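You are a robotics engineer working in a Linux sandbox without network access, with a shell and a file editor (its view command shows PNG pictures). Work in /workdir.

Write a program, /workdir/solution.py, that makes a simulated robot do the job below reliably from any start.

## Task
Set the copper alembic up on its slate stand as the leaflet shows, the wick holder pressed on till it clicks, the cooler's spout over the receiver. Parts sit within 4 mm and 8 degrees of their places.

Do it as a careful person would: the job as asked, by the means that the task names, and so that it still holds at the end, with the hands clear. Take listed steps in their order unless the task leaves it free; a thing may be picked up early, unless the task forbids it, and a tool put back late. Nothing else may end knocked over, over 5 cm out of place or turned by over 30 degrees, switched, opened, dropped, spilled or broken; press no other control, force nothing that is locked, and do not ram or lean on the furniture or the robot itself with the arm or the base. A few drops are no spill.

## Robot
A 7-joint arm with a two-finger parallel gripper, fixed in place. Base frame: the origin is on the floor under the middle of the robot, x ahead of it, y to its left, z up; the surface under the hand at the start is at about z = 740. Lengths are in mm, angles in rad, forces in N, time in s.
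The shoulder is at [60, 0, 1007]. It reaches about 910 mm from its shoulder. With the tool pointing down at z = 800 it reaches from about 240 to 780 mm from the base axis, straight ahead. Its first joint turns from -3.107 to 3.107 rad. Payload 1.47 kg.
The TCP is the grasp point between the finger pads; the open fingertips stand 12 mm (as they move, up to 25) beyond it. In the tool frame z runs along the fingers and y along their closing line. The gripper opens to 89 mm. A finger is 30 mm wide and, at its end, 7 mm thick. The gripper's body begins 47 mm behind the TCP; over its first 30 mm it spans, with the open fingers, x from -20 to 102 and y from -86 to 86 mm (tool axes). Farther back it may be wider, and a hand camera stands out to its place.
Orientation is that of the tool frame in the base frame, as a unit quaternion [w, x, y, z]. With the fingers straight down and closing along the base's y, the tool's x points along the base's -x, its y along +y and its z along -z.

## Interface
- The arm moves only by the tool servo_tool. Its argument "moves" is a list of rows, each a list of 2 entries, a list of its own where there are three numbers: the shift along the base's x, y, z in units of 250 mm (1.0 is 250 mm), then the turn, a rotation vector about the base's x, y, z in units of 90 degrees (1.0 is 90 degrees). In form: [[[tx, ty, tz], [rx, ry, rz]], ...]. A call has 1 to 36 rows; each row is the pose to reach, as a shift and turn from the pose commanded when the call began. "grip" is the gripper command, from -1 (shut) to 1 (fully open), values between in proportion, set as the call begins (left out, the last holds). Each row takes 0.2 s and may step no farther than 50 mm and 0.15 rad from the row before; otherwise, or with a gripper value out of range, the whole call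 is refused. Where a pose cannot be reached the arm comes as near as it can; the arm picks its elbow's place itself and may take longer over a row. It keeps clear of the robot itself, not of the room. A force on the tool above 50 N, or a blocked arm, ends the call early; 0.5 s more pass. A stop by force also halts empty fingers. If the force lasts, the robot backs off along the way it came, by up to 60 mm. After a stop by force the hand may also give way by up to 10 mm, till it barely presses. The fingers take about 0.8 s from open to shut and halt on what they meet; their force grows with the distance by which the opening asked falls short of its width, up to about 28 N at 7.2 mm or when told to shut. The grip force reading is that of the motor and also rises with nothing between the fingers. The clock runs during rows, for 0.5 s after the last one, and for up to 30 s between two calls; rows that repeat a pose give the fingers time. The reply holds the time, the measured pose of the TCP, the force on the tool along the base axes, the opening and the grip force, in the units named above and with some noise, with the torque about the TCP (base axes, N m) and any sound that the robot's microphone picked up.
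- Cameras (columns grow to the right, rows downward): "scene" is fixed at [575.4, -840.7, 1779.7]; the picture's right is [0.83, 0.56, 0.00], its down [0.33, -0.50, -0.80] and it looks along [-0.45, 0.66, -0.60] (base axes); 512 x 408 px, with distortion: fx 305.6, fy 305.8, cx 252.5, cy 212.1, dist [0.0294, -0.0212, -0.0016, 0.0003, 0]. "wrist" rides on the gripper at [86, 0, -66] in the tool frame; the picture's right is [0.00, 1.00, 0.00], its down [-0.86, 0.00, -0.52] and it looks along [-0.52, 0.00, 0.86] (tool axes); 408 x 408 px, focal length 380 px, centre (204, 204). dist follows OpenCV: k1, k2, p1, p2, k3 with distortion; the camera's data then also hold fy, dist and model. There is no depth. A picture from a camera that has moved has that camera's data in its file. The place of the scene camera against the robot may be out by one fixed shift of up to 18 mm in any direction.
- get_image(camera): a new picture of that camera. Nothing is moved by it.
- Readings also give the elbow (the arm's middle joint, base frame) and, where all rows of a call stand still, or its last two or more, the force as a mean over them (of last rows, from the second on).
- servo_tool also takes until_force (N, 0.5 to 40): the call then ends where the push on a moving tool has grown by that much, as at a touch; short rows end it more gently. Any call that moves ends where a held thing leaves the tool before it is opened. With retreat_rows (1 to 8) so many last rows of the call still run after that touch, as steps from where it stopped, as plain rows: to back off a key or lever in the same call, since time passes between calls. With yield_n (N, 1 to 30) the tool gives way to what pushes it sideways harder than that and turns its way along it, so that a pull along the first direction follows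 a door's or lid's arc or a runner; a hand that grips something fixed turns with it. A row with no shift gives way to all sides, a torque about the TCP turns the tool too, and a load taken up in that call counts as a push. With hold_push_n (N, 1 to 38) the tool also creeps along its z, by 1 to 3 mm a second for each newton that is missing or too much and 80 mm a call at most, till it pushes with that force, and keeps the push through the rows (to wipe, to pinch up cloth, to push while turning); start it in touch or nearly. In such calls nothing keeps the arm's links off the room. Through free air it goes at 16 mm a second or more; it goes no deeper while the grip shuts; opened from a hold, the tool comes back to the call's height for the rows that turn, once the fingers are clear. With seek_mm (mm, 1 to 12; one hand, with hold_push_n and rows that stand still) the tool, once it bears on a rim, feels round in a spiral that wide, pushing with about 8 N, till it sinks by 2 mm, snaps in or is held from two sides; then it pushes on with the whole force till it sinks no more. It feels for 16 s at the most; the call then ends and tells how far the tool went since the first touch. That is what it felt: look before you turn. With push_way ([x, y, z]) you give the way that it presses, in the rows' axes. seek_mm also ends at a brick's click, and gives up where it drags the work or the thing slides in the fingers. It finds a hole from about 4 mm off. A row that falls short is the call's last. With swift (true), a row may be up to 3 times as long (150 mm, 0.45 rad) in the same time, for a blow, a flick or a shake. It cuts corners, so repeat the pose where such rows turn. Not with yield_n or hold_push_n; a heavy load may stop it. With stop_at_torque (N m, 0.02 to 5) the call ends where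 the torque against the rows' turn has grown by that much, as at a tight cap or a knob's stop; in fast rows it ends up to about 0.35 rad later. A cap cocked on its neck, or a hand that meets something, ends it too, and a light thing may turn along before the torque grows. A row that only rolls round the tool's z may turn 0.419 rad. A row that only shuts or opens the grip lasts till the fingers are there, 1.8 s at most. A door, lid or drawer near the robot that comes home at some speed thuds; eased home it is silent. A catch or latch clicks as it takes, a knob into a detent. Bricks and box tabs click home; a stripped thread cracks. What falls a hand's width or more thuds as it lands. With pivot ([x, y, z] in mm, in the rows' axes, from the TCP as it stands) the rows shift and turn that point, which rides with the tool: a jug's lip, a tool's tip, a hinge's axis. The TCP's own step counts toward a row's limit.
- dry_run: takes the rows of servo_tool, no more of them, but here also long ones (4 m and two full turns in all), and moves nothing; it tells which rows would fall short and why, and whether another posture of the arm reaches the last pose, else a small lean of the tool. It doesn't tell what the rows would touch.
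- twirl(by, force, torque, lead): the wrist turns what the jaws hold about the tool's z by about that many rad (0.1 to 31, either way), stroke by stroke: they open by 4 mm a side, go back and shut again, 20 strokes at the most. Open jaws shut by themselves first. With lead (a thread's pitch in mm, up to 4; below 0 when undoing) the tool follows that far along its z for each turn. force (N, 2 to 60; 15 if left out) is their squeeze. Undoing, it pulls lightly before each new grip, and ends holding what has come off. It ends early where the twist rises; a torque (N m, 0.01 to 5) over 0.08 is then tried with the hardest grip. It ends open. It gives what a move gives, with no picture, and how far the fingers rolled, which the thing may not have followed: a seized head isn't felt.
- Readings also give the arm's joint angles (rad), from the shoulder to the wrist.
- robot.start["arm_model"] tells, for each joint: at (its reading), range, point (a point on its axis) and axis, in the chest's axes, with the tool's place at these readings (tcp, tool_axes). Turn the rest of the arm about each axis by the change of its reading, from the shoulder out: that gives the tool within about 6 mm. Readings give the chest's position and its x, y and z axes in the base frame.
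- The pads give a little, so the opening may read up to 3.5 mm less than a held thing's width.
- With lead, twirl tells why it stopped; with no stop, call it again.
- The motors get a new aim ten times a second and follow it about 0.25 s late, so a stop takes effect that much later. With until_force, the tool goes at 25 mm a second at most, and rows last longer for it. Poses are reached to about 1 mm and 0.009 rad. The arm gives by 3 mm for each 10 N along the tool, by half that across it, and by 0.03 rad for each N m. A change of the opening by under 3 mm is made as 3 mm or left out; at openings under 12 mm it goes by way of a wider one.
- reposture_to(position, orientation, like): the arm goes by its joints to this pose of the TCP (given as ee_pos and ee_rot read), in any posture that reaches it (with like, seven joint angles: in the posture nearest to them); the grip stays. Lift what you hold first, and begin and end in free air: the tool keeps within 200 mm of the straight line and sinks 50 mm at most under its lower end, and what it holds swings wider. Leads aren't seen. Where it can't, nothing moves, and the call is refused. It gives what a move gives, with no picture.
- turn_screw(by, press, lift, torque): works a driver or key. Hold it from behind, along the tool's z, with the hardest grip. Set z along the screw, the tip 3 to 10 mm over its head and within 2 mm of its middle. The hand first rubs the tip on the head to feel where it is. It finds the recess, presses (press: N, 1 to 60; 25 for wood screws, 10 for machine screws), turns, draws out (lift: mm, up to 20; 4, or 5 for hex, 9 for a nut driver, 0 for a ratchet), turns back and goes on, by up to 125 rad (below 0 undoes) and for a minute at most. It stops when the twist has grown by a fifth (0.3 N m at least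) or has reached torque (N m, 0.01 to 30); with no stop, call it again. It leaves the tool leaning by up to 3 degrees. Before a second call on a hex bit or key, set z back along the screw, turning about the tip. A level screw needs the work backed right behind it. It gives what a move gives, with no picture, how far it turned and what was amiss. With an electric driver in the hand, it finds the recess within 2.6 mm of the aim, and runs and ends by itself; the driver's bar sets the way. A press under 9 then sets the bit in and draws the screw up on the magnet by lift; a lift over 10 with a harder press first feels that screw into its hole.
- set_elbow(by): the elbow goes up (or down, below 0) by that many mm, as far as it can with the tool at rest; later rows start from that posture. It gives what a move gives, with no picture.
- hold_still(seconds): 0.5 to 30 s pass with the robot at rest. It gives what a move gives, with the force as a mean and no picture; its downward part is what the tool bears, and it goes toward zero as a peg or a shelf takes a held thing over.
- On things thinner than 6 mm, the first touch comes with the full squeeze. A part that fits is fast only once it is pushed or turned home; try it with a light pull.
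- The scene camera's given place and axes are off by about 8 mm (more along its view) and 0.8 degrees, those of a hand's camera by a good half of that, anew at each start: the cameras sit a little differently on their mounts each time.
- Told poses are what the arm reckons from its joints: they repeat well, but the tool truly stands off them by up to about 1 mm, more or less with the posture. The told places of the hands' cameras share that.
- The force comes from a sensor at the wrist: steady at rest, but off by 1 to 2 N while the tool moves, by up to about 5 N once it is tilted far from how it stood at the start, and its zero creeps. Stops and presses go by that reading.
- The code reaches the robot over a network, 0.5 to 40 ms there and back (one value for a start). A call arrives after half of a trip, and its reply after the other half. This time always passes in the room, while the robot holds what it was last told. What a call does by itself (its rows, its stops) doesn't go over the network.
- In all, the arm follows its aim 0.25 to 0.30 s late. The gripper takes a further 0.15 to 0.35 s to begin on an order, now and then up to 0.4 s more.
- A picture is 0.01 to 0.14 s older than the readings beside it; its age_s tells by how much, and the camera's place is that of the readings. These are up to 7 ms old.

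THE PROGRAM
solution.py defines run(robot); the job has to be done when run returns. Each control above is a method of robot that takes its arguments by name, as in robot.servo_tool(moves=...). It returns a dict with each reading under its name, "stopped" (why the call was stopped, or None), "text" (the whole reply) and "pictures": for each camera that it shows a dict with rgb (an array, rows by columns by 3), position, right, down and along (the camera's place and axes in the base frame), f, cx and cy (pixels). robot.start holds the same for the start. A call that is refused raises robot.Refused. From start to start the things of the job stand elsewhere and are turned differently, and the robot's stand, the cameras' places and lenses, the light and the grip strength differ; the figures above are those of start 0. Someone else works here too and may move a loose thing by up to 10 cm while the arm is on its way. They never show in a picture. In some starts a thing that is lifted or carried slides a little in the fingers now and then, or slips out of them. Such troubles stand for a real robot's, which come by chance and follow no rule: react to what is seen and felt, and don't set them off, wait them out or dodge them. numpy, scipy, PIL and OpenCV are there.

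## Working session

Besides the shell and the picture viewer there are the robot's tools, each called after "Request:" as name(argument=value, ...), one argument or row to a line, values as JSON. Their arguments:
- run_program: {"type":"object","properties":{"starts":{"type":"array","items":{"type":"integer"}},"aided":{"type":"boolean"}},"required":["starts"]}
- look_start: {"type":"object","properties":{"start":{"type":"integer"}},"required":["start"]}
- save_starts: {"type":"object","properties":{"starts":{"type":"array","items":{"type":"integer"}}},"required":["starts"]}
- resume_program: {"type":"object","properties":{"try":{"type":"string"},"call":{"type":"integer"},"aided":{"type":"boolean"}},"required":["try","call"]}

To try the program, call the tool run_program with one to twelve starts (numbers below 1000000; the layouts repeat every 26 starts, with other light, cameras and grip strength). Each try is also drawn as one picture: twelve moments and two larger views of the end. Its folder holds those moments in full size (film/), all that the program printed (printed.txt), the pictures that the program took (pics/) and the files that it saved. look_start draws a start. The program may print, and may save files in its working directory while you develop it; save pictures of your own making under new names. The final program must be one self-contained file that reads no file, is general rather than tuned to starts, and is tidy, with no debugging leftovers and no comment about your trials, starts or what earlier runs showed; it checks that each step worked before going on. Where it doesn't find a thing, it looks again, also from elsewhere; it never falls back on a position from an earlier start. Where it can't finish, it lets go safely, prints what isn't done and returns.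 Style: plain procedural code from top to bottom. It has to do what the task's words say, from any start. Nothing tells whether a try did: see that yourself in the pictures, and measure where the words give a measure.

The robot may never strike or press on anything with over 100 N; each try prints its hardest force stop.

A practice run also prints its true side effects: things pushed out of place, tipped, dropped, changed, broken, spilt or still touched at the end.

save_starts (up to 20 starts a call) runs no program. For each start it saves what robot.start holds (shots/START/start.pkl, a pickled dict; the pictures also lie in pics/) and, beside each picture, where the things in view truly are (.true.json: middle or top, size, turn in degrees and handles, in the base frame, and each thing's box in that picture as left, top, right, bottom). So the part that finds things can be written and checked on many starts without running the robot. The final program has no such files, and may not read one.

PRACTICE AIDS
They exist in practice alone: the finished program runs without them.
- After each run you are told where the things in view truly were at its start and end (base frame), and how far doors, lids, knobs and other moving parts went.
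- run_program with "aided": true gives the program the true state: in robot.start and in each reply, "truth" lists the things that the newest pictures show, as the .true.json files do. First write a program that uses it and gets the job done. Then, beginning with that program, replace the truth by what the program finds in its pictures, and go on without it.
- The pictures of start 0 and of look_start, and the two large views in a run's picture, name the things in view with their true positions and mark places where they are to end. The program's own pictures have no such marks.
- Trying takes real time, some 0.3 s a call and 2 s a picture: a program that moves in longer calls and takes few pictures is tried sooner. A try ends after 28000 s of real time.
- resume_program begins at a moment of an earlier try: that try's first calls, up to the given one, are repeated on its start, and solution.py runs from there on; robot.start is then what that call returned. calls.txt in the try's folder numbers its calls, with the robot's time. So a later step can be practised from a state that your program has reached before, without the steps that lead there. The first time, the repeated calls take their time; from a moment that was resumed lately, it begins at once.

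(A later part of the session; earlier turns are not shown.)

```bash
cd /workdir; cat src/70_work*
```

```text
# ---------------------------------------------------------------- taking and setting

def could_be_held(T, tool):
    """Whether the part in the hand can have got to the pose: still between the pads, and not upward."""
    tip = fingertip(job.grip_width)
    pads = np.stack(combinations(np.linspace(-15, 15, 7), [job.grip_width / 2], np.linspace(tip - 27, tip, 7)), 1)
    pinched = (tip - 8) * UP
    slide = carry(np.linalg.inv(tool) @ T @ np.linalg.inv(job.first_hold), pinched) - pinched
    rise = min(slide @ tool[2, :3], slide @ job.first_up)
    return rise < 2 and distance_to(carry(tool, pads), [(PARTS[job.held], T)], False).min() < 2.5


def measure_hold(view):
    """Brings the held part's pose in the hand up to date from a view. Between the pads it can only
    have slid, most likely downward, and swung about the closing line."""
    thing, start = PARTS[job.held], view.tool @ job.in_hand
    closing = view.tool[:3, 1]
    level = unit(np.cross(closing, -UP))
    down = np.cross(level, closing)
    options = dict(axes=np.c_[level, closing, down],
                   about=carry(np.linalg.inv(job.in_hand), (fingertip(job.grip_width) - 8) * UP))
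    twist = 0.03 if job.held == "cooler" else 0.005
    aside = 0.3 + np.linalg.norm(job.last_up - view.tool[2, :3]) / 2
    T, support = fit(thing, start, [view], [0.4, 0.6, 0.4, 0.005, 0.005, twist], rounds=(4, -2, -1.5, -1.2), **options)
    needed = support + 0.03
    for drop, slide, swing, pixels in [(drop, 2, 0.02, 12) for drop in range(3, 34, 4)] + [(3, 4, 0.08, 24), (3, 7, 0.25, 40), (15, 6, 0.15, 40)]:
        slid, better = fit(thing, shifted(start, drop * down), [view], [aside * slide, 0.6, slide, 0.01, swing, twist],
                           rounds=(pixels, pixels // 2, 5, -2, -1.5, -1.2), **options)
        if better > needed + swing / 8 and could_be_held(slid, view.tool):
            T, support, needed = slid, better, better
    note(job.held, "in hand", support, view.tool, start, T)
    job.in_hand, job.last_up = np.linalg.inv(view.tool) @ T, view.tool[2, :3]


def still_there(name, views):
    """Measures a loose part once more, with the hand before it; tells whether it is where it was seen."""
    thing, T, view = PARTS[name], job.poses[name], take_view()
    lean = 0.03 if tilt_of(T) > 0.5 else 0
    spread = np.array([1.5, 1.5, 1, lean, lean, 0.02 * (name in KEYED)])
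    T = fit(thing, T, views + [view], spread, hiders(name), axes=T[:3, :3], rounds=(-2, -1.5, -1))[0]
    support = fit(thing, T, [view], spread / 2, hiders(name), axes=T[:3, :3], rounds=(-2, -1.5))[1]
    elsewhere = fit(thing, T, [view], [8, 8, 0, 0, 0, 0], hiders(name), rounds=(36, 14, 5, -2, -1.5))[1]
    note(name, "before the grip", support, elsewhere, T)
    job.poses[name] = T
    return support > max(0.17, elsewhere - 0.06)


def way_out(lift):
    """Tool poses that lift the held part clear: straight up or, from under something, partly sideways."""
    dots = carry(job.tool @ job.in_hand, PARTS[job.held].dots)
    obstacles = [other for other in others_than() if distance_to(dots, [other], False).min() > -2]
    in_socket = len(obstacles) < len(job.poses)
    height, length, heading = combinations([lift] if in_socket else [lift, 25, 10], [0, 20, 40, 70],
                                           np.arange(12) * np.pi / 6)
    rise, aside = height[:, None] * UP, length[:, None] * np.c_[np.cos(heading), np.sin(heading), 0 * heading]
    lifting = [share * rise for share in (0.05, 0.12, 0.25, 0.4, 0.55, 0.7, 0.85, 1)]
    sidestep = [rise + share * aside for share in (0.2, 0.4, 0.6, 0.8, 1)]
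    onward = [rise + aside + up * UP for up in range(15, 150, 15)]
    ways = pose(np.stack(lifting + sidestep + onward, 1)) @ job.aim
    if load_room(ways[0, 2:], obstacles).min() > 5:
        return ways[0, :len(lifting)]
    room = load_room(ways.reshape(-1, 4, 4), obstacles).reshape(len(ways), -1)
    lacking = np.maximum(np.minimum(1 + 0.7 * np.arange(room.shape[1]), 9) - room, 0)
    best = ((lacking ** 2).sum(1) + 0.1 * length + 0.1 * (lift - height)).argmin()
    note(job.held, "way out", height[best], length[best], room[best].min(), room[best, 8:].min(), room[0].min())
    return ways[best, :len(lifting + sidestep)]


def reach_for(name, hold):
    """Brings the opened hand before a part; tells whether it got there."""
    standoff = job.poses[name] @ hold.tool @ pose(-STANDOFF * UP)
    if not travel(standoff, solve_arm(standoff[None], hold.q)[0][0]):
        return False
    set_opening(hold.width + hold.gape)
    return True


def grip(name, hold):
    """Moves in on a part and shuts the fingers; tells whether they hold it. If not, the hand draws back."""
    tool = job.poses[name] @ hold.tool
    glide(tool @ pose(-35 * UP), 10, until_force=6)
    glide(tool, 4, until_force=6)
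    if off_by(tool) < 3:
        set_opening(hold.width - 12)
        note(name, "gripped", job.opening, hold.width, job.force)
        if hold.width - 5 < job.opening < hold.width + 3:
            job.held, job.hold, job.rested = name, hold, job.poses.pop(name)
            job.grip_width, job.in_hand = job.opening, np.linalg.inv(job.tool) @ job.rested
            job.in_hand[1, 3] = np.linalg.inv(hold.tool)[1, 3]
            job.first_hold, job.first_up, job.last_up = job.in_hand, job.tool[2, :3], job.tool[2, :3]
            return True
        set_opening(hold.width + hold.gape)
    glide(job.aim @ pose(-STANDOFF * UP), 12)
    return False


def take(name, hold, views):
    """Grips a loose part as planned and lifts it; tells whether it is in the hand."""
    if not reach_for(name, hold):
        return False
    if not still_there(name, views):
        search_near(name)
        return False
    lift = lift_for(name)
    if not grip(name, hold):
        return False
    servo(way_out(lift))
    return True


def tool_for(place):
    """The tool pose, turned no more than need be, that puts the held part at the place."""
    if job.held not in KEYED:
        now = job.tool @ job.in_hand
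        axis = np.cross(now[:3, 2], place[:3, 2])
        place = pose(place[:3, 3], unit(axis) * angle_between(now[:3, 2], place[:3, 2])) @ shifted(now, -now[:3, 3])
    return place @ np.linalg.inv(job.in_hand)


def lower_to(tool, depth):
    """Lowers the hand gently until it bears, and lets the rim guide the part in over the given depth.
    Returns by how much the tool is then above the given pose."""
    job.tare = job.force
    glide(shifted(tool, (depth + 5) * UP), 8, until_force=4)
    goal = shifted(tool, (job.aim - job.tool)[:3] @ job.in_hand[:, 3] * [0.5, 0.5, 0] - 7 * UP)
    glide(shifted(goal, (job.aim[2, 3] - goal[2, 3]) * UP))
    glide(goal, 1.5, until_force=3.5)
    short = job.tool[2, 3] - tool[2, 3]
    note(job.held, "lowered", True, job.tool[:3, 3] - tool[:3, 3], job.force, job.tare)
    while 1 < short < depth + 3 and depth:
        bear_down(5, yield_n=1)
        sunk, short = short + tool[2, 3] - job.tool[2, 3], job.tool[2, 3] - tool[2, 3]
        note(job.held, "bore", job.tool[:3, 3] - tool[:3, 3], np.degrees(turn_between(tool, job.tool)), job.force)
        if sunk < 0.7:
            break
    return short


def let_go():
    ease_off()
    name, job.held = job.held, None
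    job.poses[name] = job.tool @ job.in_hand
    set_opening(job.hold.width + job.hold.gape)
    servo(np.stack([job.aim @ pose(-back * UP) for back in (3, 7, 12, 20, 30, 42, STANDOFF)]))


def press_till_click(pushes):
    """Pushes the wick holder down with each force in turn, until the click is heard or the hand sinks too far
    without one. Turning to and fro meanwhile, as far as there is room, keeps it from binding in the neck."""
    start, neck = job.tool, job.poses["burner"][:3, 3]
    twists = pose(neck, 0.14 * np.sin(np.arange(16) * np.pi / 8)[:, None] * UP) @ pose(-neck)
    room = hand_room(shifted(twists @ start, -6 * UP), job.opening, others_than("burner", "wick holder"))
    for push in pushes:
        if job.clicked or job.tool[2, 3] < start[2, 3] - 8:
            break
        bear_down(push, twists[room > min(room[0], 0) - 0.01] @ job.aim, yield_n=max(0.1 * push, 1.6))
        note("pressed", push, job.tool[:3, 3] - start[:3, 3], job.force, (room > 0).sum())


def press_with_fingertips():
    """Presses the wick holder home by its collar, a fingertip on each side of the wick."""
    holder, straddle = place_of("wick holder"), SimpleNamespace(width=10, gape=0)
    tools = holder @ spins(24) @ pose((16 + fingertip(straddle.width)) * UP, [0, np.pi, 0])
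    cost, q = stance_costs(tools, straddle, others_than("wick holder"), 35)
    best = (cost + 0.03 * np.abs(q - job.q).sum(1)).argmin()
    above = shifted(tools[best], 35 * UP)
    if np.isfinite(cost[best]) and travel(above, solve_arm(above[None], q[best])[0][0]):
        set_opening(straddle.width)
        job.tare = job.force
        glide(shifted(tools[best], -5 * UP), 2, until_force=3.5)
        note("fingertips", job.tool[:3, 3] - tools[best][:3, 3])
        if -2.5 < job.tool[2, 3] - tools[best][2, 3] < 9:
            press_till_click((10, 16, 22, 28, 33, 38, 38))
        ease_off()
        glide(above, 8)


def seen_place(name, view):
    """The held part's place as the view shows its base."""
    place, base = place_of(name), PARTS[name].base
    others = hiders(base) + [(PARTS[name], view.tool @ job.in_hand)]
    spread = [0.8, 0.8, 0.1, 0, 0, 0.002]
    T, support = fit(THINGS[base], job.poses[base], [view], spread, others, rounds=(5, -2, -1.5, -1))
    note(name, "base seen", support, T[:3, 3] - job.poses[base][:3, 3])
    if support < 0.15:
        return place
    return shifted(place, (T @ np.linalg.inv(job.poses[base]) @ place)[:3, 3] - place[:3, 3])


def hover_over(places, rise):
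    """Carries the held part to so far above that one of the places which suits the hand best; tells whether
    there is one."""
    tools = places @ np.linalg.inv(job.in_hand)
    cost, q = stance_costs(tools, job.hold, others_than(), rise)
    cost += 0.03 * np.abs(q - job.q).sum(1)
    for i in np.argsort(cost)[:min(3, np.isfinite(cost).sum())]:
        hover = shifted(tools[i], rise * UP)
        if travel(hover, solve_arm(hover[None], q[i])[0][0]):
            job.target = places[i]
            return True
    return False


def seat(name):
    """Carries the held part to its place and sets it in; tells whether it went all the way in."""
    thing, rise = PARTS[name], rise_for(name)
    measure_hold(take_view())
    if not hover_over(place_of(name) @ spins(1 if name in KEYED else 24), rise):
        return False
    for aside in np.r_[np.zeros((2, 3)), carry(spins(4), [2.2, 0, 0])]:
        view = take_view()
        measure_hold(view)
        tool = shifted(tool_for(seen_place(name, view)), aside)
        if hand_room(tool[None], job.hold.width, others_than())[0] < -0.5:
            note(name, "no room")
            return False
        glide(shifted(tool, rise * UP))
        job.clicked = False
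        short = lower_to(tool, thing.depth)
        if name == "wick holder" and short < thing.depth + 2.5:
            press_till_click((10, 15, 19, 22))
            return True
        if short < np.clip(0.35 * thing.depth, 2.5, 6):
            return True
        ease_off()
        glide(shifted(job.aim, (tool[2, 3] + rise - job.aim[2, 3]) * UP), 8)
        job.aim = job.tool
    return False


def set_down():
    """Puts the held part on a free spot: upright if the hand can do that, else as it lay, with its top
    toward the robot; failing that, where it was taken from. The pipe always goes back where it was."""
    thing, lying = PARTS[job.held], job.rested
    spots = [] if job.held == "pipe" else free_spots(job.held)
    choices = [pose(spot) @ spins(24) for spot in spots]
    for spot in spots:
        inward = np.arctan2(*(job.shoulder - spot)[1::-1]) - np.arctan2(lying[1, 2], lying[0, 2])
        turns = (inward + np.radians([0, 25, -25, 50, -50]))[:, None] * UP
        places = pose(spot, turns) @ shifted(lying, -carry(lying, thing.middle))
        choices.append(shifted(places, (spot[2] - carry(places[0], thing.dots)[:, 2].min()) * UP))
    for places in choices + [lying[None]]:
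        if hover_over(places, 45):
            measure_hold(take_view())
            tool = tool_for(job.target)
            if lower_to(tool, 0) < 8:
                break
            glide(shifted(tool, 45 * UP), 10)
    else:
        job.tare = job.force
        glide(shifted(job.aim, (job.table - job.aim[2, 3]) * UP), 10, until_force=3.5)
    let_go()


def make_room(name, T, room):
    """Moves away one loose part that leaves less than so much room round the named part at the pose;
    tells whether it did."""
    dots = carry(T, PARTS[name].dots)
    loose = [other for other in ROUND_PARTS if other in job.poses and other not in job.seated + [name]]
    gaps = [distance_to(dots, [(PARTS[other], job.poses[other])], False).min() for other in loose]
    for gap, other in sorted(zip(gaps, loose)):
        if gap > room:
            break
        views = locate(other)
        hold = choose_grip(other, False)[0]
        note(name, "needs room from", other, gap, bool(hold))
        if hold and take(other, hold, views):
            set_down()
            return True
    return False


def mount(name):
    """Takes a part and sets it in its place, by way of a free spot where it has to be gripped anew."""
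    job.margin = BODY_MARGIN
    for _ in range(7):
        if make_room(name, place_of(name), 5):
            continue
        views = locate(name)
        hold, direct = choose_grip(name, True)
        if hold is None:
            if not make_room(name, job.poses[name], 70):
                job.margin = max(job.margin - 2, -1)
            continue
        note(name, "plan", direct, hold.cost, hold.width, hold.gape, job.poses[name] @ hold.tool, hold.tool)
        if not take(name, hold, views):
            continue
        if not direct:
            set_down()
            continue
        if not seat(name):
            raise Trouble(f"the {name} didn't go into its place")
        let_go()
        if name == "wick holder" and not job.clicked:
            press_with_fingertips()
        if check_seat(name):
            job.seated.append(name)
            return
    raise Trouble(f"the {name} can't be brought into its place")


def aim_spout():
    """Looks at the seated cooler's spout, and turns the cooler in its cradle till that points at the receiver."""
    centre, heading = job.poses["cooler"][:3, 3], heading_of(job.poses["stand"])
    aimed = pose(centre, heading * UP)
    for slants, allowed in (([21, 32], 3), ([32, 44], 3), ([10, 44], 5), ([21, 32], 6.5)):
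        views = look_around(carry(aimed, SPOUT.dots.mean(0)), 170, slants, "receiver")
        job.poses["cooler"], seen = with_spout_trued(aimed, views)
        turn = turn_between(job.poses["cooler"], aimed)
        note("spout", seen, np.degrees(turn[2]), spout_support(job.poses["cooler"], views))
        if seen and np.degrees(abs(turn[2])) < allowed:
            return
        hold = seen and plan_grip("cooler", None)
        if hold and reach_for("cooler", hold) and grip("cooler", hold):
            glide(pose(centre, turn) @ shifted(job.aim, -centre), 2)
            job.tare = job.force
            let_go()
    raise Trouble("the cooler's spout can't be brought over the receiver")


def prepare(robot):
    start = robot.start
    job.robot, job.held, job.clicked, job.seated, job.poses = robot, None, False, [], {}
    job.margin = BODY_MARGIN
    take_readings(start)
    job.tare = job.force
    job.arm = SimpleNamespace(**{key: np.array(value, float) for key, value in start["arm_model"].items()})
    job.arm.axis = unit(job.arm.axis)
    job.chest = pose(start["chest position"])
    job.shoulder = carry(job.chest, job.arm.point[0])
    job.mount, job.mount_error = np.linalg.inv(job.tool) @ told_pose(start["pictures"]["wrist"]), np.eye(4)


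def withdraw():
    """Puts down what the hand holds and takes the hand well above the table."""
    try:
        if job.held:
            set_down()
    except (Trouble, job.robot.Refused) as trouble:
        print(f"Trouble: {trouble}.")
    try:
        if "stand" in job.poses:
            look_around(carry(job.poses["stand"], [0, 0, 100]), 480, [21])
    except (Trouble, job.robot.Refused):
        glide(shifted(job.aim, 200 * UP), until_force=8)


def run(robot):
    prepare(robot)
    for _ in range(8):
        try:
            survey()
            for name in PARTS:
                if name in job.seated:
                    continue
                if name in ("coil", "pipe"):
                    aim_spout()
                mount(name)
            check_seats()
        except Exception as trouble:
            print(f"Trouble: {trouble}.")
            note("TROUBLE", trouble)
        withdraw()
        if len(job.seated) == len(PARTS):
            print("The alembic is set up.")
            return
    print("Not in place: " + ", ".join(name for name in PARTS if name not in job.seated) + ".")
```

```bash
cd /workdir; cat src/25_models* src/30_see*
```

```text
# ---------------------------------------------------------------- the kit

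SLATE = 17.5
PIPE_RADIUS = 4.8


def ring(inner, outer, top, chamfer, along):
    return turned(["brass", (inner, SLATE), (outer, SLATE), (outer, top), (inner + chamfer, top),
                   (inner, top - chamfer), (inner, SLATE)], (along, 0, 0))


def pipe_end(along, level):
    return turned(["brass", (0, 0), (3, 0), (4, 1.5), (4, 13), (6.9, 13), (6.9, 18.3), (4.8, 18.3)], (along, 0, level))


def post(along, top):
    return turned(["wood", (0, 0), (10.9, 0), (10.9, top), (0, top)], (along, 95, 0))


STAND = model(
    slab((-139.6, -54.6, 1), (139.6, 54.6, SLATE)),
    ring(21, 24.6, 24, 1.2, -85), ring(29.5, 34.1, 27, 2, -85), ring(19.2, 22.6, 26, 1.2, 105),
    turned(["brass", (0, SLATE), (22, SLATE), (22, 23.8), (10.9, 23.8), (10.9, 80.3), (34, 80.3), (34, 99), (31.8, 99),
            (29.7, 97), (29.7, 85.3), (0, 85.3)], (45, 0, 0)))
BOARD = model(slab((-340, -150, -12), (340, 130, 0)))
WICK_REST = turned(["wood", (7.8, 0), (14, 0), (14, 12), (7.8, 12), (7.8, 0)], (-100, -105, 0))
POSTS = model(post(-60, 86.3), post(70, 16.3), WICK_REST)
PIPE_ON_BOARD = pose([5, 95, 3.3])
LEAFLET = model(slab((-210, 0, -40), (210, 297, 0)))
LEAFLET_SLOPE = np.radians(63)

# The parts, in the leaflet's order. A part's origin is the middle of its foot; zones are the stretches
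# (radius, from height, to height) where the fingers may take it; it rests on a base at the given place,
# which it enters by depth.
PARTS = {
    "burner": model(
        turned(["bluish", (0, 0), (20, 0), (20, 18), (11, 24), "glass", (11, 32), (7.7, 32), (7.5, 24)], clear=True),
        turned(["bluish", (0, 2), (18, 2), (18, 14.5), (0, 14.5)]),
        zones=[(20, 1, 18), (11, 24, 32)], base="stand", place=(-85, 0, SLATE), depth=7),
    "wick holder": model(
        turned(["brass", (0, 0), (6, 0), (7, 1), (7, 6.5), (11, 6.5), (11, 15), (10, 16), (3, 16), "cotton", (3, 23),
                (0, 23)]),
        zones=[(11, 6.5, 15)], base="burner", place=(0, 0, 25.5), depth=6.5),
    "stove": model(
        turned(["black", (26, 0), (28.5, 0), (28.5, 64), (27.2, 64), (25.8, 62.5), (26, 0)]),
        zones=[(28.5, 2, 64)], base="stand", place=(-85, 0, SLATE), depth=10),
    "boiler": model(
        turned(["copper", (0, 0), (23.5, 0), (25, 1.6), (25, 6), (31, 6), (37.2, 14), (40.3, 22), (41.9, 30),
                (41.6, 38), (39.7, 46), (35.5, 54), (29.2, 60), (22.9, 64.2), (22.9, 82), (22.2, 82), (20.5, 80.3),
                (20.5, 64), (0, 64)]),
        zones=[(23, 64.5, 82)], base="stove", place=(0, 0, 58), depth=6),
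    "column": model(
        turned(["copper", (0, 0), (18.1, 0), (19.5, 1.4), (19.5, 10), "brass", (24.9, 10), (24.9, 14), (22.9, 14),
                "copper", (22.9, 58), (21.8, 58), (20.3, 56.5), (20.3, 22), (0, 22)]),
        zones=[(23, 14.5, 58)], base="boiler", place=(0, 0, 72), depth=10),
    "herb insert": model(
        turned(["steel", (0, 0), (18.1, 0), (19.1, 1), (19.1, 22.1), (18, 22.1), "bluish", (18, 23.3), (2.4, 23.3),
                "steel", (2.4, 40), (6.5, 40), (6.5, 51), (5.5, 52), (0, 52)]),
        zones=[(6.5, 40, 51.5), (19, 1, 22)], base="column", place=(0, 0, 22), depth=36),
    "dome": model(
        turned(["copper", (0, 30), (16.7, 22), (16.7, 0), (18.3, 0), (19.7, 1.4), (19.7, 9), (22.9, 9), (27.1, 15),
                (28.1, 21), (28.1, 27), (25.7, 33), (21.7, 39), (15.3, 45), (10.2, 49), (8.1, 51.8), "brass",
                (8.1, 65.9), (6.6, 65.9), (4.6, 63.9), (4.6, 51.8), (0, 51.8)]),
        zones=[(8, 52, 66), (28, 19, 28)], base="column", place=(0, 0, 49), depth=9),
    "receiver": model(
        turned(["glass", (0, 0), (18.1, 0), (18.1, 20.1), "bluish", (18.1, 32), "glass", (18.1, 50), (15.5, 50),
                (15.5, 3), (0, 3)]),
        zones=[(18, 2, 50)], base="stand", place=(105, 0, SLATE), depth=9),
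    "cooler": model(
        turned(["copper", (0, 0), (28, 0), (29, 1), (29, 74), (27.5, 74), (26.1, 72.5), (26.1, 4.2), (0, 4.2)]),
        tube("brass", 2.8, [(29, 9.5), (52, 7.2), (57.7, 2.7)]),
        zones=[(29, 25, 74)], base="stand", place=(45, 0, 85.3), depth=14),
    "coil": model(
        turned(["copper", (0, 0), (23.5, 0), (24.5, 1), (24.5, 4.1), (24.3, 7), (24.3, 58), (23.3, 60), (21.3, 61),
                (18.3, 58), (4.9, 58), (4.9, 82.2), "brass", (8.1, 82.2), (8.1, 104.1), (6.6, 104.1), (4.6, 102.1),
                (4.6, 88), (0, 88)]),
        zones=[(8, 82.5, 104)], base="cooler", place=(0, 0, 4.2), depth=70),
    "pipe": model(
        tube("copper", PIPE_RADIUS, [(-65, 88), (-65, 105.3), (-62, 113.6), (-53.1, 117.6), (-30.3, 117.6),
                                     (58, 66.6), (62.9, 61), (65, 55), (65, 18)]),
        pipe_end(-65, 70), pipe_end(65, 0),
        zones=[], base="coil", place=(-65, 0, 91), depth=13),
}
# The pipe's straight stretches, each with its z axis along the tube: the slanted one and the long leg.
PIPE_SLANT, PIPE_SLANT_LENGTH = pose([-30.3, 0, 117.6], [0, np.radians(120), 0]), 102
PIPE_LEG = pose([65, 0, 18])
SPOUT = model(PARTS["cooler"].pieces[1])
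THINGS = {"stand": STAND, "board": BOARD, "posts": POSTS, "leaflet": LEAFLET, **PARTS}
KEYED = ("cooler", "pipe")
COVERS = {"burner": "stove", "wick holder": "stove", "herb insert": "dome"}
SHUTS_IN = {"stove": 48.5, "dome": 25}
ROUND_PARTS = [name for name in PARTS if name != "pipe"]
LOOKALIKES = [("copper", ["boiler", "column", "dome", "cooler", "coil"]), ("black", ["stove"]),
              ("bluish", ["burner", "herb insert", "receiver"]), ("brass", ["wick holder"]), ("busy", ROUND_PARTS)]
# ---------------------------------------------------------------- pictures

def told_pose(picture):
    axes = np.c_[picture["right"], picture["down"], picture["along"]]
    return pose(picture["position"], Rotation.from_matrix(axes).as_rotvec())


def make_view(picture):
    """A wrist picture with its colour gradients and the pose that the tool had."""
    rgb = picture["rgb"].astype(np.float32) / 255
    tool = told_pose(picture) @ np.linalg.inv(job.mount)
    tool[:3, 3] = job.tool[:3, 3]
    mix = np.array([[0.33, 0.33, 0.33], [2.0, -2.0, 0], [0.75, 0.75, -1.5]], np.float32)
    channels = cv2.GaussianBlur(rgb @ mix.T, (0, 0), 0.7)
    level = cv2.GaussianBlur(channels[..., 0], (0, 0), 4)[..., None] + 0.08
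    view = SimpleNamespace(rgb=rgb, f=picture["f"], middle=np.array([picture["cx"], picture["cy"]]) - 0.5,
                           across=cv2.Scharr(channels, -1, 1, 0) / (32 * level),
                           downward=cv2.Scharr(channels, -1, 0, 1) / (32 * level),
                           tool=tool, opening=job.opening)
    view.open = open_pixels(view)
    return view


def camera_of(view):
    return view.tool @ job.mount @ job.mount_error


def project(view, points):
    """Pixel places and depths of points."""
    camera = camera_of(view)
    local = (points - camera[:3, 3]) @ camera[:3, :3]
    depth = np.maximum(local[..., 2], 1)
    return view.middle + view.f * local[..., :2] / depth[..., None], depth


def sample(image, pixels):
    flat = pixels.reshape(-1, 2).astype(np.float32)
    padded = np.resize(flat, (len(flat) // 512 + 1, 512, 2)) if len(flat) else np.zeros((1, 1, 2), np.float32)
    values = cv2.remap(image, padded, None, cv2.INTER_LINEAR)
    return values.reshape((-1,) + image.shape[2:])[:len(flat)].reshape(pixels.shape[:-1] + image.shape[2:])


def open_pixels(view):
    """1 where the picture shows the room, 0 on the fingers and along its border."""
    mask = np.zeros(view.rgb.shape[:2], np.uint8)
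    mask[3:-3, 3:-3] = 1
    tip, half = fingertip(view.opening), view.opening / 2
    for side in (-1, 1):
        for thick, ahead, behind in ((8, 1, 14), (15, -11, 60)):
            corners = np.stack(combinations([-17, 17], side * np.array([half - 1.2, half + thick]),
                                            [tip + ahead, tip - behind]), 1)
            pixels = project(view, carry(view.tool, corners))[0]
            cv2.fillConvexPoly(mask, cv2.convexHull(np.rint(pixels).astype(np.int32)), 0)
    return mask


def edge_strength(across, downward, nx, ny):
    """From 0 to 1, how clearly the colour gradients show an edge with the normal (nx, ny)."""
    crossing, lengthwise = across * nx + downward * ny, across * ny - downward * nx
    crossing, lengthwise = (np.sqrt(np.einsum("...c,...c->...", g, g)) for g in (crossing, lengthwise))
    strength = np.maximum(crossing - 0.7 * lengthwise, 0)
    return strength / (strength + 0.06)


def edge_evidence(thing, T, view, others, reach, most=260):
    """For the model's edge points in a view: the edge strength along each point's normal, in half
    pixels up to reach either way, and how many pixels a shift of each point moves its edge."""
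    camera = camera_of(view)
    eye = camera[:3, 3]
    points, planes = visible_edges(thing, carry(np.linalg.inv(T), eye))
    every = np.linspace(0, len(points) - 1, min(most, len(points))).astype(int)
    points, planes = carry(T, points[every]), planes[every] @ T[:3, :3].T
    pixels, depth = project(view, points)
    keep = sample(view.open, pixels) > 0
    for other, at in others:
        back = np.linalg.inv(at)
        keep[keep] = ~is_hidden(other, carry(back, points[keep] + 0.7 * planes[keep]), carry(back, eye))
    points, planes, pixels, depth = points[keep], planes[keep], pixels[keep], depth[keep]
    flat = planes @ camera[:3, :2]
    normals = unit(flat)
    probes = pixels[:, None] + np.arange(-2 * reach, 2 * reach + 1)[:, None] / 2 * normals[:, None]
    nx, ny = (normals[:, None, k, None].astype(np.float32) for k in (0, 1))
    strength = edge_strength(sample(view.across, probes), sample(view.downward, probes), nx, ny)
    gain = planes * (view.f / depth / np.linalg.norm(flat, axis=1))[:, None]
    return SimpleNamespace(points=points, gain=gain, strength=strength, pixels=pixels, normals=normals)


def rigid_gain(evidence, pivot):
    """Pixels by which each edge moves for a small shift and turn about the pivot."""
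    return np.c_[evidence.gain, np.cross(evidence.points - pivot, evidence.gain)]


def nearest_peaks(strength, spread):
    """Offset in pixels and strength of the likeliest edge along each normal."""
    middle = strength.shape[1] // 2
    before, here, after = strength[:, :-2], strength[:, 1:-1], strength[:, 2:]
    offsets = (np.arange(1, 2 * middle) - middle) / 2
    merit = here * ((here >= before) & (here > after)) * np.exp(-0.5 * (offsets / spread) ** 2)
    rows, best = np.arange(len(here)), merit.argmax(1)
    a, b, c = before[rows, best], here[rows, best], after[rows, best]
    return offsets[best] + np.clip((c - a) / (2 * np.maximum(2 * b - a - c, 1e-6)), -0.5, 0.5) / 2, merit[rows, best]


def best_guess(strength, gain, spread, start):
    """The step, within about spread of start, that lays the edges on the strongest gradients."""
    random = np.random.default_rng(0)
    middle = strength.shape[1] // 2
    rows = np.arange(len(strength))[:, None] * strength.shape[1]
    mean, covariance = start, np.diag(spread ** 2)
    for blur in (4.0, 3.0, 2.0, 1.5, 1.0, 0.7):
        soft = cv2.GaussianBlur(strength, (0, 0), sigmaX=blur, sigmaY=0.01)
        soft -= soft.mean(1, keepdims=True)
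        soft[:, [0, -1]] = 0
        steps = random.multivariate_normal(mean, covariance, 300, method="eigh")
        steps[0] = mean
        columns = np.clip(2 * gain @ steps.T + middle + 0.5, 0, 2 * middle).astype(int)
        merit = soft.ravel()[rows + columns].mean(0) - 0.002 * (((steps - start) / spread) ** 2).sum(1)
        elite = steps[np.argsort(-merit)[:25]]
        mean, covariance = elite[:8].mean(0), 1.2 * np.cov(elite.T) + np.diag((0.04 * spread) ** 2)
    return mean


def least_squares(strength, gain, spread, start, width):
    """The step that best lays the edges on their nearest peaks, held loosely to start."""
    offsets, merit = nearest_peaks(strength, width)
    step = np.zeros(len(spread))
    for _ in range(4):
        weights = merit / (1 + ((offsets - gain @ step) / (0.45 * width)) ** 2) ** 2 * 0.5
        step = np.linalg.solve(gain.T @ (gain * weights[:, None]) + np.diag(spread ** -2.0),
                               gain.T @ (weights * offsets) + start / spread ** 2)
    return step


def edge_support(strength):
    """How much stronger the gradient is on the model's edges than beside them."""
    middle = strength.shape[1] // 2
    if len(strength) < 15:
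        return 0.0
    return float((strength[:, middle - 1:middle + 2].max(1) - 0.6 * strength.mean(1)).mean())


def fit(thing, T, views, spread, others=(), axes=None, about=None, rounds=(10, 6, -2, -1.5, -1.2)):
    """Fits a model's pose to the edges in the views. The pose may change by about spread (three
    shifts, three turns, along the given axes and about the given point of the model). A round is a search
    so many pixels wide or, when negative, a fine adjustment. Returns the pose and its edge support."""
    about = thing.middle if about is None else about
    start, spread = T, np.maximum(np.array(spread, float), 1e-5)
    basis = np.kron(np.eye(2), np.eye(3) if axes is None else axes)
    for k, width in enumerate(rounds):
        pivot = carry(T, about)
        evidence = [edge_evidence(thing, T, view, others, max(width, 4), 140 if width > 0 else 320) for view in views]
        strength = np.concatenate([e.strength for e in evidence])
        if len(strength) < 15:
            return T, 0.0
        gain = np.concatenate([rigid_gain(e, pivot) for e in evidence]) @ basis
        if width > 0:
            step = best_guess(strength, gain, spread * (1 if k == 0 else 0.5), np.zeros(6))
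        else:
            home = np.r_[carry(start, about) - pivot, turn_between(T, start)] @ basis
            step = least_squares(strength, gain, spread, home, -width)
        T = nudged(T, basis @ step, pivot)
    return T, edge_support(np.concatenate([edge_evidence(thing, T, view, others, 4).strength for view in views]))


def calibrate(sightings, rounds):
    """Fits the camera's seat on the hand together with the poses of things that stood still, each given as
    (model, pose, views, spread). Returns their poses."""
    poses = [T for _, T, _, _ in sightings]
    spread = np.maximum(np.concatenate([[4, 4, 9, 0.008, 0.008, 0.008]] + [s[3] for s in sightings]), 1e-4)
    for k, width in enumerate(rounds):
        strength, gain, home = [], [], np.zeros(len(spread))
        for n, (thing, start, views, _) in enumerate(sightings):
            pivot, own = carry(poses[n], thing.middle), slice(6 * n + 6, 6 * n + 12)
            home[own] = np.r_[carry(start, thing.middle) - pivot, turn_between(poses[n], start)]
            for view in views:
                evidence = edge_evidence(thing, poses[n], view, (), max(width, 4), 150 if width > 0 else 500)
                camera = camera_of(view)
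                rows = np.zeros((len(evidence.points), len(spread)))
                rows[:, :6] = -rigid_gain(evidence, camera[:3, 3]) @ np.kron(np.eye(2), camera[:3, :3])
                rows[:, own] = rigid_gain(evidence, pivot)
                strength.append(evidence.strength)
                gain.append(rows)
        strength, gain = np.concatenate(strength), np.concatenate(gain)
        if width > 0:
            step = best_guess(strength, gain, spread * 0.7 ** k, 0 * home)
        else:
            home[:6] = -np.r_[job.mount_error[:3, 3], turn_between(np.eye(4), job.mount_error)]
            step = least_squares(strength, gain, spread, home, -width)
        job.mount_error = job.mount_error @ pose(step[:3], step[3:6])
        poses = [nudged(T, step[6 * n + 6:6 * n + 12], carry(T, sightings[n][0].middle)) for n, T in enumerate(poses)]
    return poses
```

```bash
cd /workdir; cat src/35_find*
```

```text
# ---------------------------------------------------------------- finding things

def others_than(*names):
    """The things, as (model, pose), whose places are known."""
    return [(THINGS[name], T) for name, T in job.poses.items() if name not in names]


def hiders(name):
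    """The known things that may stand between the camera and the named one."""
    return others_than(name, "board", "leaflet")


def soft_step(value, width):
    return np.clip(value / width, -1, 1)


def colour_maps(view):
    """For each of COLOURS, from -1 to 1, how much each pixel looks like it; the slate counts as grey."""
    rgb = cv2.GaussianBlur(view.rgb, (0, 0), 0.6)
    level = np.log(rgb / job.slate_colour + 0.12)
    red, yellow, light = level[..., 0] - level[..., 1], level[..., 1] - level[..., 2], level.mean(2)
    coppery = red - 0.45 * yellow
    busy = cv2.GaussianBlur(np.sqrt((view.across ** 2 + view.downward ** 2).sum(2)), (0, 0), 2)
    busy = cv2.morphologyEx(busy - np.median(busy), cv2.MORPH_CLOSE, np.ones((13, 13), np.uint8))
    busy = cv2.morphologyEx(busy, cv2.MORPH_OPEN, np.ones((9, 9), np.uint8))
    glare = np.where(rgb[..., 1] > 0.92, 0, -1)
    maps = [np.maximum(glare, np.minimum(soft_step(coppery - 0.12, 0.06), soft_step(red - 0.27, 0.06))),
            np.maximum(glare, np.minimum(soft_step(0.2 - coppery, 0.06), soft_step(yellow - 0.5, 0.08))),
            soft_step(-yellow - 0.03, 0.17).clip(-0.4),
            soft_step(busy - 0.045, 0.03).clip(-0.5) / 2,
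            np.minimum(soft_step(-0.4 - light, 0.15), soft_step(0.4 - red, 0.06)).clip(-0.4)]
    return (np.stack(maps, -1) * view.open[..., None]).astype(np.float16)


def edge_maps(view):
    """For eight directions of the edge normal: how much stronger such an edge is near each pixel than around it."""
    maps = []
    for turn in np.arange(8) * np.pi / 8:
        strength = edge_strength(view.across, view.downward, float(np.cos(turn)), float(np.sin(turn))) * view.open
        maps.append(cv2.GaussianBlur(strength, (0, 0), 1.3) - 0.7 * cv2.GaussianBlur(strength, (0, 0), 6))
    return np.stack(maps, -1).astype(np.float16)


def fill_hull(mask, view, points):
    pixels, depth = project(view, points.reshape(-1, 3))
    if depth.min() > 20:
        cv2.fillConvexPoly(mask, cv2.convexHull(np.rint(pixels).astype(np.int32)), 1)


def blank_out(views, things):
    """Takes the pixels that the things explain out of the views' colour maps."""
    for view in views:
        covered, slate = np.zeros((2,) + view.open.shape, np.uint8)
        for thing, T in things:
            pixel, depth = project(view, carry(T, thing.middle))
            if np.abs(pixel - view.middle).max() > 260 + 1.5 * view.f * thing.size / depth or thing is BOARD:
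                continue
            for shape in thing.pieces:
                if shape.kind == "slab":
                    corners = carry(T, np.stack(combinations(*zip(shape.low - 2, shape.high + 2)), 1))
                    fill_hull(slate if thing is STAND else covered, view, corners)
                    continue
                for row in range(0, len(shape.skin) - 1, 3):
                    fill_hull(covered, view, carry(T, shape.skin[row:row + 4]))
        view.colours[cv2.dilate(covered, np.ones((3, 3), np.uint8)) > 0] = 0
        bluish = view.colours[..., COLOURS.index("bluish")]
        bluish[(slate > 0) & (bluish > 0) & (bluish < 0.95)] = 0


def looked_up(maps, view, points, channels):
    pixels = np.clip(project(view, points)[0] + 0.5, 0, len(maps) - 1).astype(int)
    return maps[pixels[..., 1], pixels[..., 0], channels].astype(np.float32)


def colour_match(thing, poses, views, every=1):
    """For each pose: the area over which the thing's colours are seen where it would show them, less the
    area where they are not, as a share of its usual area."""
    used = np.flatnonzero(thing.colours >= 0)[::every]
    colours = thing.colours[used]
    weights = thing.areas[used] * np.where(colours == thing.colour, 1, 2)
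    dots = carry(poses, thing.dots[used])
    area, looks = np.zeros((2, len(poses)))
    for view in views:
        toward = unit(camera_of(view)[:3, 3] - carry(poses, thing.middle))
        facing = np.maximum(np.einsum("hi,hij->hj", toward, poses[:, :3, :3]) @ thing.normals[used].T, 0) * weights
        values = looked_up(view.colours, view, dots, colours)
        area += (facing * values).sum(1)
        looks += 0.3 + 0.7 * (values != 0).mean(1)
    return 4 * area / (looks * weights.sum())


@functools.cache
def outline_table(name):
    """A round part's edge points and their normals, as seen from 31 angles off its axis."""
    thing = model(*(shape for shape in PARTS[name].pieces if shape.kind == "turned"))
    table = []
    for angle in np.linspace(0.02, np.pi - 0.02, 31):
        edges = np.hstack(visible_edges(thing, thing.middle + 330 * np.array([np.sin(angle), 0, np.cos(angle)])))
        table.append(edges[np.linspace(0, len(edges) - 1, 70).astype(int)])
    return np.array(table)


def edge_match(name, poses, views):
    """For each pose: how well a round part's edges lie on edges of the views."""
    total = np.zeros(len(poses))
    for view in views:
        camera = camera_of(view)
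        toward = np.einsum("hi,hij->hj", unit(camera[:3, 3] - carry(poses, PARTS[name].middle)), poses[:, :3, :3])
        edges = outline_table(name)[np.rint(np.arccos(toward[:, 2]) * 30 / np.pi).astype(int)]
        facing = poses @ pose(turn=np.arctan2(toward[:, 1], toward[:, 0])[:, None] * UP)
        normals = edges[..., 3:] @ (np.swapaxes(facing[:, :3, :3], 1, 2) @ camera[:3, :2])
        ways = np.rint(np.arctan2(normals[..., 1], normals[..., 0]) * 8 / np.pi).astype(int) % 8
        total += looked_up(view.edges, view, carry(facing, edges[..., :3]), ways).mean(1)
    return total / len(views)


def outline_contrast(thing, poses, views, margin):
    """For each pose: how much paler the pictures are just inside the top outline of a slab than just outside."""
    shape = thing.pieces[0]
    top = np.flatnonzero((shape.crease[:, 2] == shape.high[2]) & (shape.crease[:, 1] < 150))
    top = top[::len(top) // 28]
    outward = margin * unit(shape.crease_normal[top] * [1, 1, 0])
    inner, outer = carry(poses, shape.crease[top] - outward), carry(poses, shape.crease[top] + outward)
    total, count = np.zeros((2, len(poses)))
    for view in views:
        light = np.log(cv2.GaussianBlur(view.rgb, (0, 0), 1) + 0.03) @ np.array([1, -1, 1], np.float32)
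        light = cv2.morphologyEx(light, cv2.MORPH_CLOSE, np.ones((5, 5), np.uint8))
        light[view.open == 0] = np.nan
        step = looked_up(light[..., None], view, inner, 0) - looked_up(light[..., None], view, outer, 0)
        total += np.nansum(step.clip(-0.25, 0.25), 1) / 0.25
        count += np.isfinite(step).sum(1)
    return total / (count + 6 * np.sqrt(len(views)))


def find_slab(thing, poses, views, shade):
    """Of the poses and their neighbours, the one where a slab stands out most, darker (shade -1) or
    lighter (1) than what is round it; and how clearly it does, up to 1."""
    rough = shade * np.concatenate([outline_contrast(thing, some, views, 14)
                                    for some in np.array_split(poses, 1 + len(poses) // 5000)])
    found = []
    for _ in range(8):
        best = poses[rough.argmax()]
        rough[np.linalg.norm(poses[:, :3, 3] - best[:3, 3], axis=1) < 25] = -1
        for reach, margin in ((14, 8), (8, 4)):
            x, y, turn = combinations(*[np.linspace(-reach, reach, 9)] * 3)
            near = pose(best[:3, 3] + np.c_[x, y, 0 * x], turn[:, None] / thing.size * UP) @ shifted(best, -best[:3, 3])
            contrast = shade * outline_contrast(thing, near, views, margin)
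            best = near[contrast.argmax()]
        found.append((best, contrast.max()))
    return max(found, key=lambda slab: slab[1])


def ground_under(points):
    """Height of the table, the board, the slate or its rings under the points."""
    height = np.full(points.shape[:-1], job.table)
    for name in ("board", "stand"):
        local, shape = carry(np.linalg.inv(job.poses[name]), points)[..., :2], THINGS[name].pieces[0]
        height[((local > shape.low[:2]) & (local < shape.high[:2])).all(-1)] = job.poses[name][2, 3] + shape.high[2]
    on_slate = height > job.poses["stand"][2, 3] + 1
    for shape in STAND.pieces[1:4]:
        radius, (outer, top) = np.linalg.norm(local[on_slate] - shape.at[:2], axis=-1), shape.corners.max(0)
        height[on_slate] += (top - SLATE) * ((radius > shape.corners[0, 0]) & (radius < outer))
    return height


def resting_poses(thing, guesses):
    """Poses on the ground from rows of: x and y of the middle, lift, and two components of the lean."""
    poses = pose(guesses[:, :3] * [1, 1, 0], np.c_[guesses[:, 3:], 0 * guesses[:, 0]]) @ pose(-thing.middle)
    dots = carry(poses, thing.dots[:260:3])
    return shifted(poses, ((ground_under(dots) - dots[..., 2]).max(1) + guesses[:, 2])[:, None] * UP)


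def views_of(point, views, margin, most):
    """The nearest views that show the point well inside their open pixels, slanted ones first."""
    ranked = []
    for view in views:
        pixels, depth = project(view, point + margin * np.r_[np.eye(3), -np.eye(3)])
        share = sample(view.open, pixels).mean()
        steep = angle_between(camera_of(view)[:3, 3] - point, UP) < 0.3
        if share > 0.6 and depth.min() > 30:
            ranked.append((depth.mean() / share ** 2 * (1 + 0.4 * steep), len(ranked), view))
    return [view for _, _, view in sorted(ranked)[:most]]


def colour_spots(colour, views, centre, reach):
    """Places on the table, within reach of the centre, where the views agree on a patch of the colour."""
    x, y = np.meshgrid(np.arange(-540, 541, 5.0), np.arange(-225, 341, 5.0))
    ground = carry(job.poses["board"], np.c_[x.ravel(), y.ravel(), 0 * x.ravel()])
    ground[:, 2] = ground_under(ground)
    votes, seen = np.zeros((2, 2, len(ground)))
    for view in views:
        maps = view.colours.astype(np.float32)
        found = cv2.medianBlur(maps[..., COLOURS.index(colour)].clip(0), 3)
        found = cv2.dilate(found, np.ones((11, 11), np.uint8)) if colour == "bluish" else found
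        found = np.sqrt(cv2.GaussianBlur(found, (0, 0), 6))
        clear = cv2.GaussianBlur(np.abs(maps).max(2), (0, 0), 6)
        for k, height in enumerate((12, 28)):
            pixels = project(view, ground + height * UP)[0]
            votes[k] += sample(found, pixels)
            seen[k] += sample(clear, pixels)
    share = (votes / (seen + 1)).max(0).reshape(x.shape)
    share = cv2.GaussianBlur(share, (0, 0), 2) - cv2.GaussianBlur(share, (0, 0), 12)
    peaks = np.flatnonzero((share == ndimage.maximum_filter(share, 9)) & (share > 0.04))
    peaks = peaks[np.linalg.norm((ground[peaks] - centre)[:, :2], axis=1) < reach]
    peaks = peaks[distance_to(ground[peaks] + 20 * UP, others_than()) > 3]
    return ground[peaks[np.argsort(-share.ravel()[peaks])][:8]]


def likely_poses(name, spot, views):
    """Up to four differently turned resting poses near the spot that match the views best."""
    thing = PARTS[name]
    leans = [(0, 0)] + [(lean, heading) for lean, count in ((26, 7), (58, 10), (90, 14), (118, 10))
                        for heading in np.arange(count) * 360 / count]
    leans = leaning(*np.radians(leans).T)[:, :2]
    i, x, y = combinations(np.arange(len(leans)), *[np.linspace(-1, 1, 5) * min(0.6 * thing.size, 20)] * 2)
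    guesses = np.c_[spot[0] + x, spot[1] + y, 0 * x, leans[i]].reshape(len(leans), -1, 5)
    match = colour_match(thing, resting_poses(thing, guesses.reshape(-1, 5)), views, 3).reshape(len(leans), -1)
    if match.max() < 0.06:
        return []
    guesses, match = guesses[np.arange(len(leans)), match.argmax(1)], match.max(1)
    guesses, random = guesses[np.r_[0, 0, 1 + np.argsort(-match[1:])]], np.random.default_rng(0)
    for scale, kept in ((1.2, 30), (1.0, 24), (0.7, 14), (0.5, 10), (0.35, 8), (0.2, 8)):
        guesses = guesses[:kept]
        tries = guesses[:, None] + random.normal(size=(kept, 36, 5)) * [4.5, 4.5, 1, 0.15, 0.15] * scale
        tries[:, 0], tries[:2, :, 3:] = guesses, 0
        poses = resting_poses(thing, tries.reshape(-1, 5))
        match = edge_match(name, poses, views) + 0.2 * colour_match(thing, poses, views, 3).clip(max=0.9)
        match = match.reshape(kept, -1) - 0.001 * tries[..., 2] ** 2 - (np.hypot(tries[..., 3], tries[..., 4]) > 2.4)
        order = np.r_[0, 1, 2 + np.argsort(-match[2:].max(1))]
        guesses, match = tries[order, match.argmax(1)[order]], match.max(1)[order]
    match[:2] *= 1.2
    chosen = []
    for T in resting_poses(thing, guesses[np.argsort(-match)][:(match > 0.7 * match.max()).sum()]):
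        if all(angle_between(T[:3, 2], other[:3, 2]) > 0.15 for other in chosen):
            chosen.append(T)
    return chosen[:4]


def judge(name, T, views, spread, **options):
    """Fits a part's pose from T; returns it with its merit, which is about 1 where the part truly is."""
    thing = THINGS[name]
    T, support = fit(thing, T, views, spread, hiders(name), **options)
    return T, 2 * support + 0.25 * min(colour_match(thing, T[None], views)[0], 0.9)


def with_spout_found(T, views):
    """The cooler's pose turned about its axis to where the pictures show the spout's colour."""
    poses = T @ spins(120)
    return poses[colour_match(SPOUT, poses, views).argmax()]


def spout_support(T, views):
    """How well both sides of the spout lie on edges of the views, with the cooler at the pose."""
    others = [(PARTS["cooler"], T), *hiders("cooler")]
    evidence = [edge_evidence(SPOUT, T, view, others, 4) for view in views]
    strength = np.concatenate([e.strength for e in evidence])
    left = np.concatenate([e.gain for e in evidence]) @ T[:3, 1] > 0
    crest = strength[:, 7:10].max(1) - 0.5 * strength.mean(1)
    return min(crest[side].sum() / (side.sum() + 4) for side in (left, ~left))


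def with_spout_trued(T, views):
    """The cooler's pose turned by a few degrees to where the spout's edges are, and whether they are clearly
    seen. A fit of the whole cooler may take one side of the thin spout for the other."""
    poses = T @ pose(turn=np.radians(np.arange(-14, 14.1, 0.7))[:, None] * UP)
    support = np.array([spout_support(tried, views) for tried in poses])
    return (poses[support.argmax()], True) if support.max() > 0.24 else (T, False)


def has_room(name, T):
    """Whether a part can be at the pose without reaching into a known thing; the pipe's ends may."""
    dots = PARTS[name].pieces[0].centres if name == "pipe" else PARTS[name].dots
    return (distance_to(carry(T, dots), others_than(name)) < -4).mean() < 0.04


def offer(name, T, views):
    """(merit, name, pose) for a loose part near the pose T; one that stands upright is the likelier."""
    upright = tilt_of(T) < 0.5
    lean = 0 if upright else 0.08
    spread = [2, 2, 2, 0.03, 0.02, 0.02] if name == "pipe" else [2.5, 2.5, 2, lean, lean, 0.1 * (name == "cooler")]
    T, merit = judge(name, T, views, spread, axes=T[:3, :3], rounds=(7, -2, -1.5, -1.2))
    return merit + 0.05 * upright, name, T


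def offers_at(spot, names, views):
    """(merit, name, pose) for those of the parts that may be at the spot."""
    views = views_of(spot + 20 * UP, views, 28, 4)
    offers = []
    for name in names if len(views) > 1 else ():
        for T in likely_poses(name, spot, views):
            offers.append(offer(name, with_spout_found(T, views) if name == "cooler" else T, views))
    return offers


def paint(views):
    """Works out the views' colour and edge maps, less what the known things explain."""
    for view in views:
        view.colours, view.edges = colour_maps(view), edge_maps(view)
    blank_out(views, others_than())


def pipe_offers(views):
    """(merit, name, pose) for the pipe however it lies. Its slanted stretch is laid between two points at
    which the views agree on copper, and the pipe is rolled about that stretch."""
    thing, centres = PARTS["pipe"], PARTS["pipe"].pieces[0].centres[::4]
    corner, count = job.poses["board"] @ pose([-540, -225, -8]), np.array([217, 114, 66])
    share = np.zeros(count, np.float32)
    layer = carry(corner, 5.0 * np.stack(combinations(range(count[0]), range(count[1]), [0]), 1))
    for level in range(count[2]):
        votes = np.array([looked_up(view.colours, view, layer + 5 * level * UP, COLOURS.index("copper"))
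                          for view in views])
        share[..., level] = (votes.sum(0) / ((votes != 0).sum(0) + 1.5)).reshape(count[:2])
    points = 5.0 * np.argwhere(share > 0.45)
    points = np.random.default_rng(0).permutation(points[distance_to(carry(corner, points), others_than()) > 0])[:300]
    i, j = np.nonzero(np.abs(np.linalg.norm(points[:, None] - points, axis=2) - PIPE_SLANT_LENGTH) < 3)
    ways = points[j] - points[i]
    laid = pose(points[i], leaning(angle_between(ways, UP), np.arctan2(ways[:, 1], ways[:, 0])))
    poses = (laid[:, None] @ (spins(36) @ np.linalg.inv(PIPE_SLANT))).reshape(-1, 4, 4)
    match = np.zeros(len(poses))
    for centre in centres:
        match += ndimage.map_coordinates(share, carry(poses, centre).T / 5, order=1, cval=-1)
    poses, offers = corner @ poses[np.argsort(-match)[:2000]], []
    for _ in range(14):
        near = views_of(carry(poses[0], thing.middle), views, 40, 4) if len(poses) else []
        if len(near) > 1:
            T = fit(thing, poses[0], near, [6, 6, 6, 0.1, 0.1, 0.1], hiders("pipe"), rounds=(20, 10, 6, -2))[0]
            offers.append(offer("pipe", T, near))
        traced = carry(poses, centres)
        poses = poses[np.abs(traced - traced[:1]).max((1, 2)) > 7]
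    return offers


def accept(offers, enough, views):
    """Notes the poses of the best offers that have enough merit and don't clash."""
    for merit, name, T in sorted(offers, key=lambda found: -found[0]):
        if merit >= enough and name not in job.poses and has_room(name, T):
            job.poses[name] = T
            blank_out(views, [(PARTS[name], T)])


def find_parts(names, views, centre, reach):
    """Searches the views for the named parts around a centre and notes the poses of those it finds."""
    for name in names:
        job.poses.pop(name, None)
    paint(views)
    if "pipe" in names:
        accept([offer("pipe", job.poses["posts"] @ PIPE_ON_BOARD, views)], LIKELY, views)
    tried, offers = [], []
    for enough in (0.85, 0.75, LIKELY):
        for colour, group in LOOKALIKES[:4 if enough > 0.8 else 5]:
            wanted = [name for name in group if name in names and name not in job.poses]
            for spot in colour_spots(colour, views, centre, reach) if wanted else ():
                new = [n for n in wanted if all(m != n or np.linalg.norm(spot - old) > 8 for m, old in tried)]
                tried += [(name, spot) for name in new]
                offers += offers_at(spot, new, views)
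            accept(offers, enough, views)
    if "pipe" in names and "pipe" not in job.poses:
        accept(pipe_offers(views), LIKELY, views)
```

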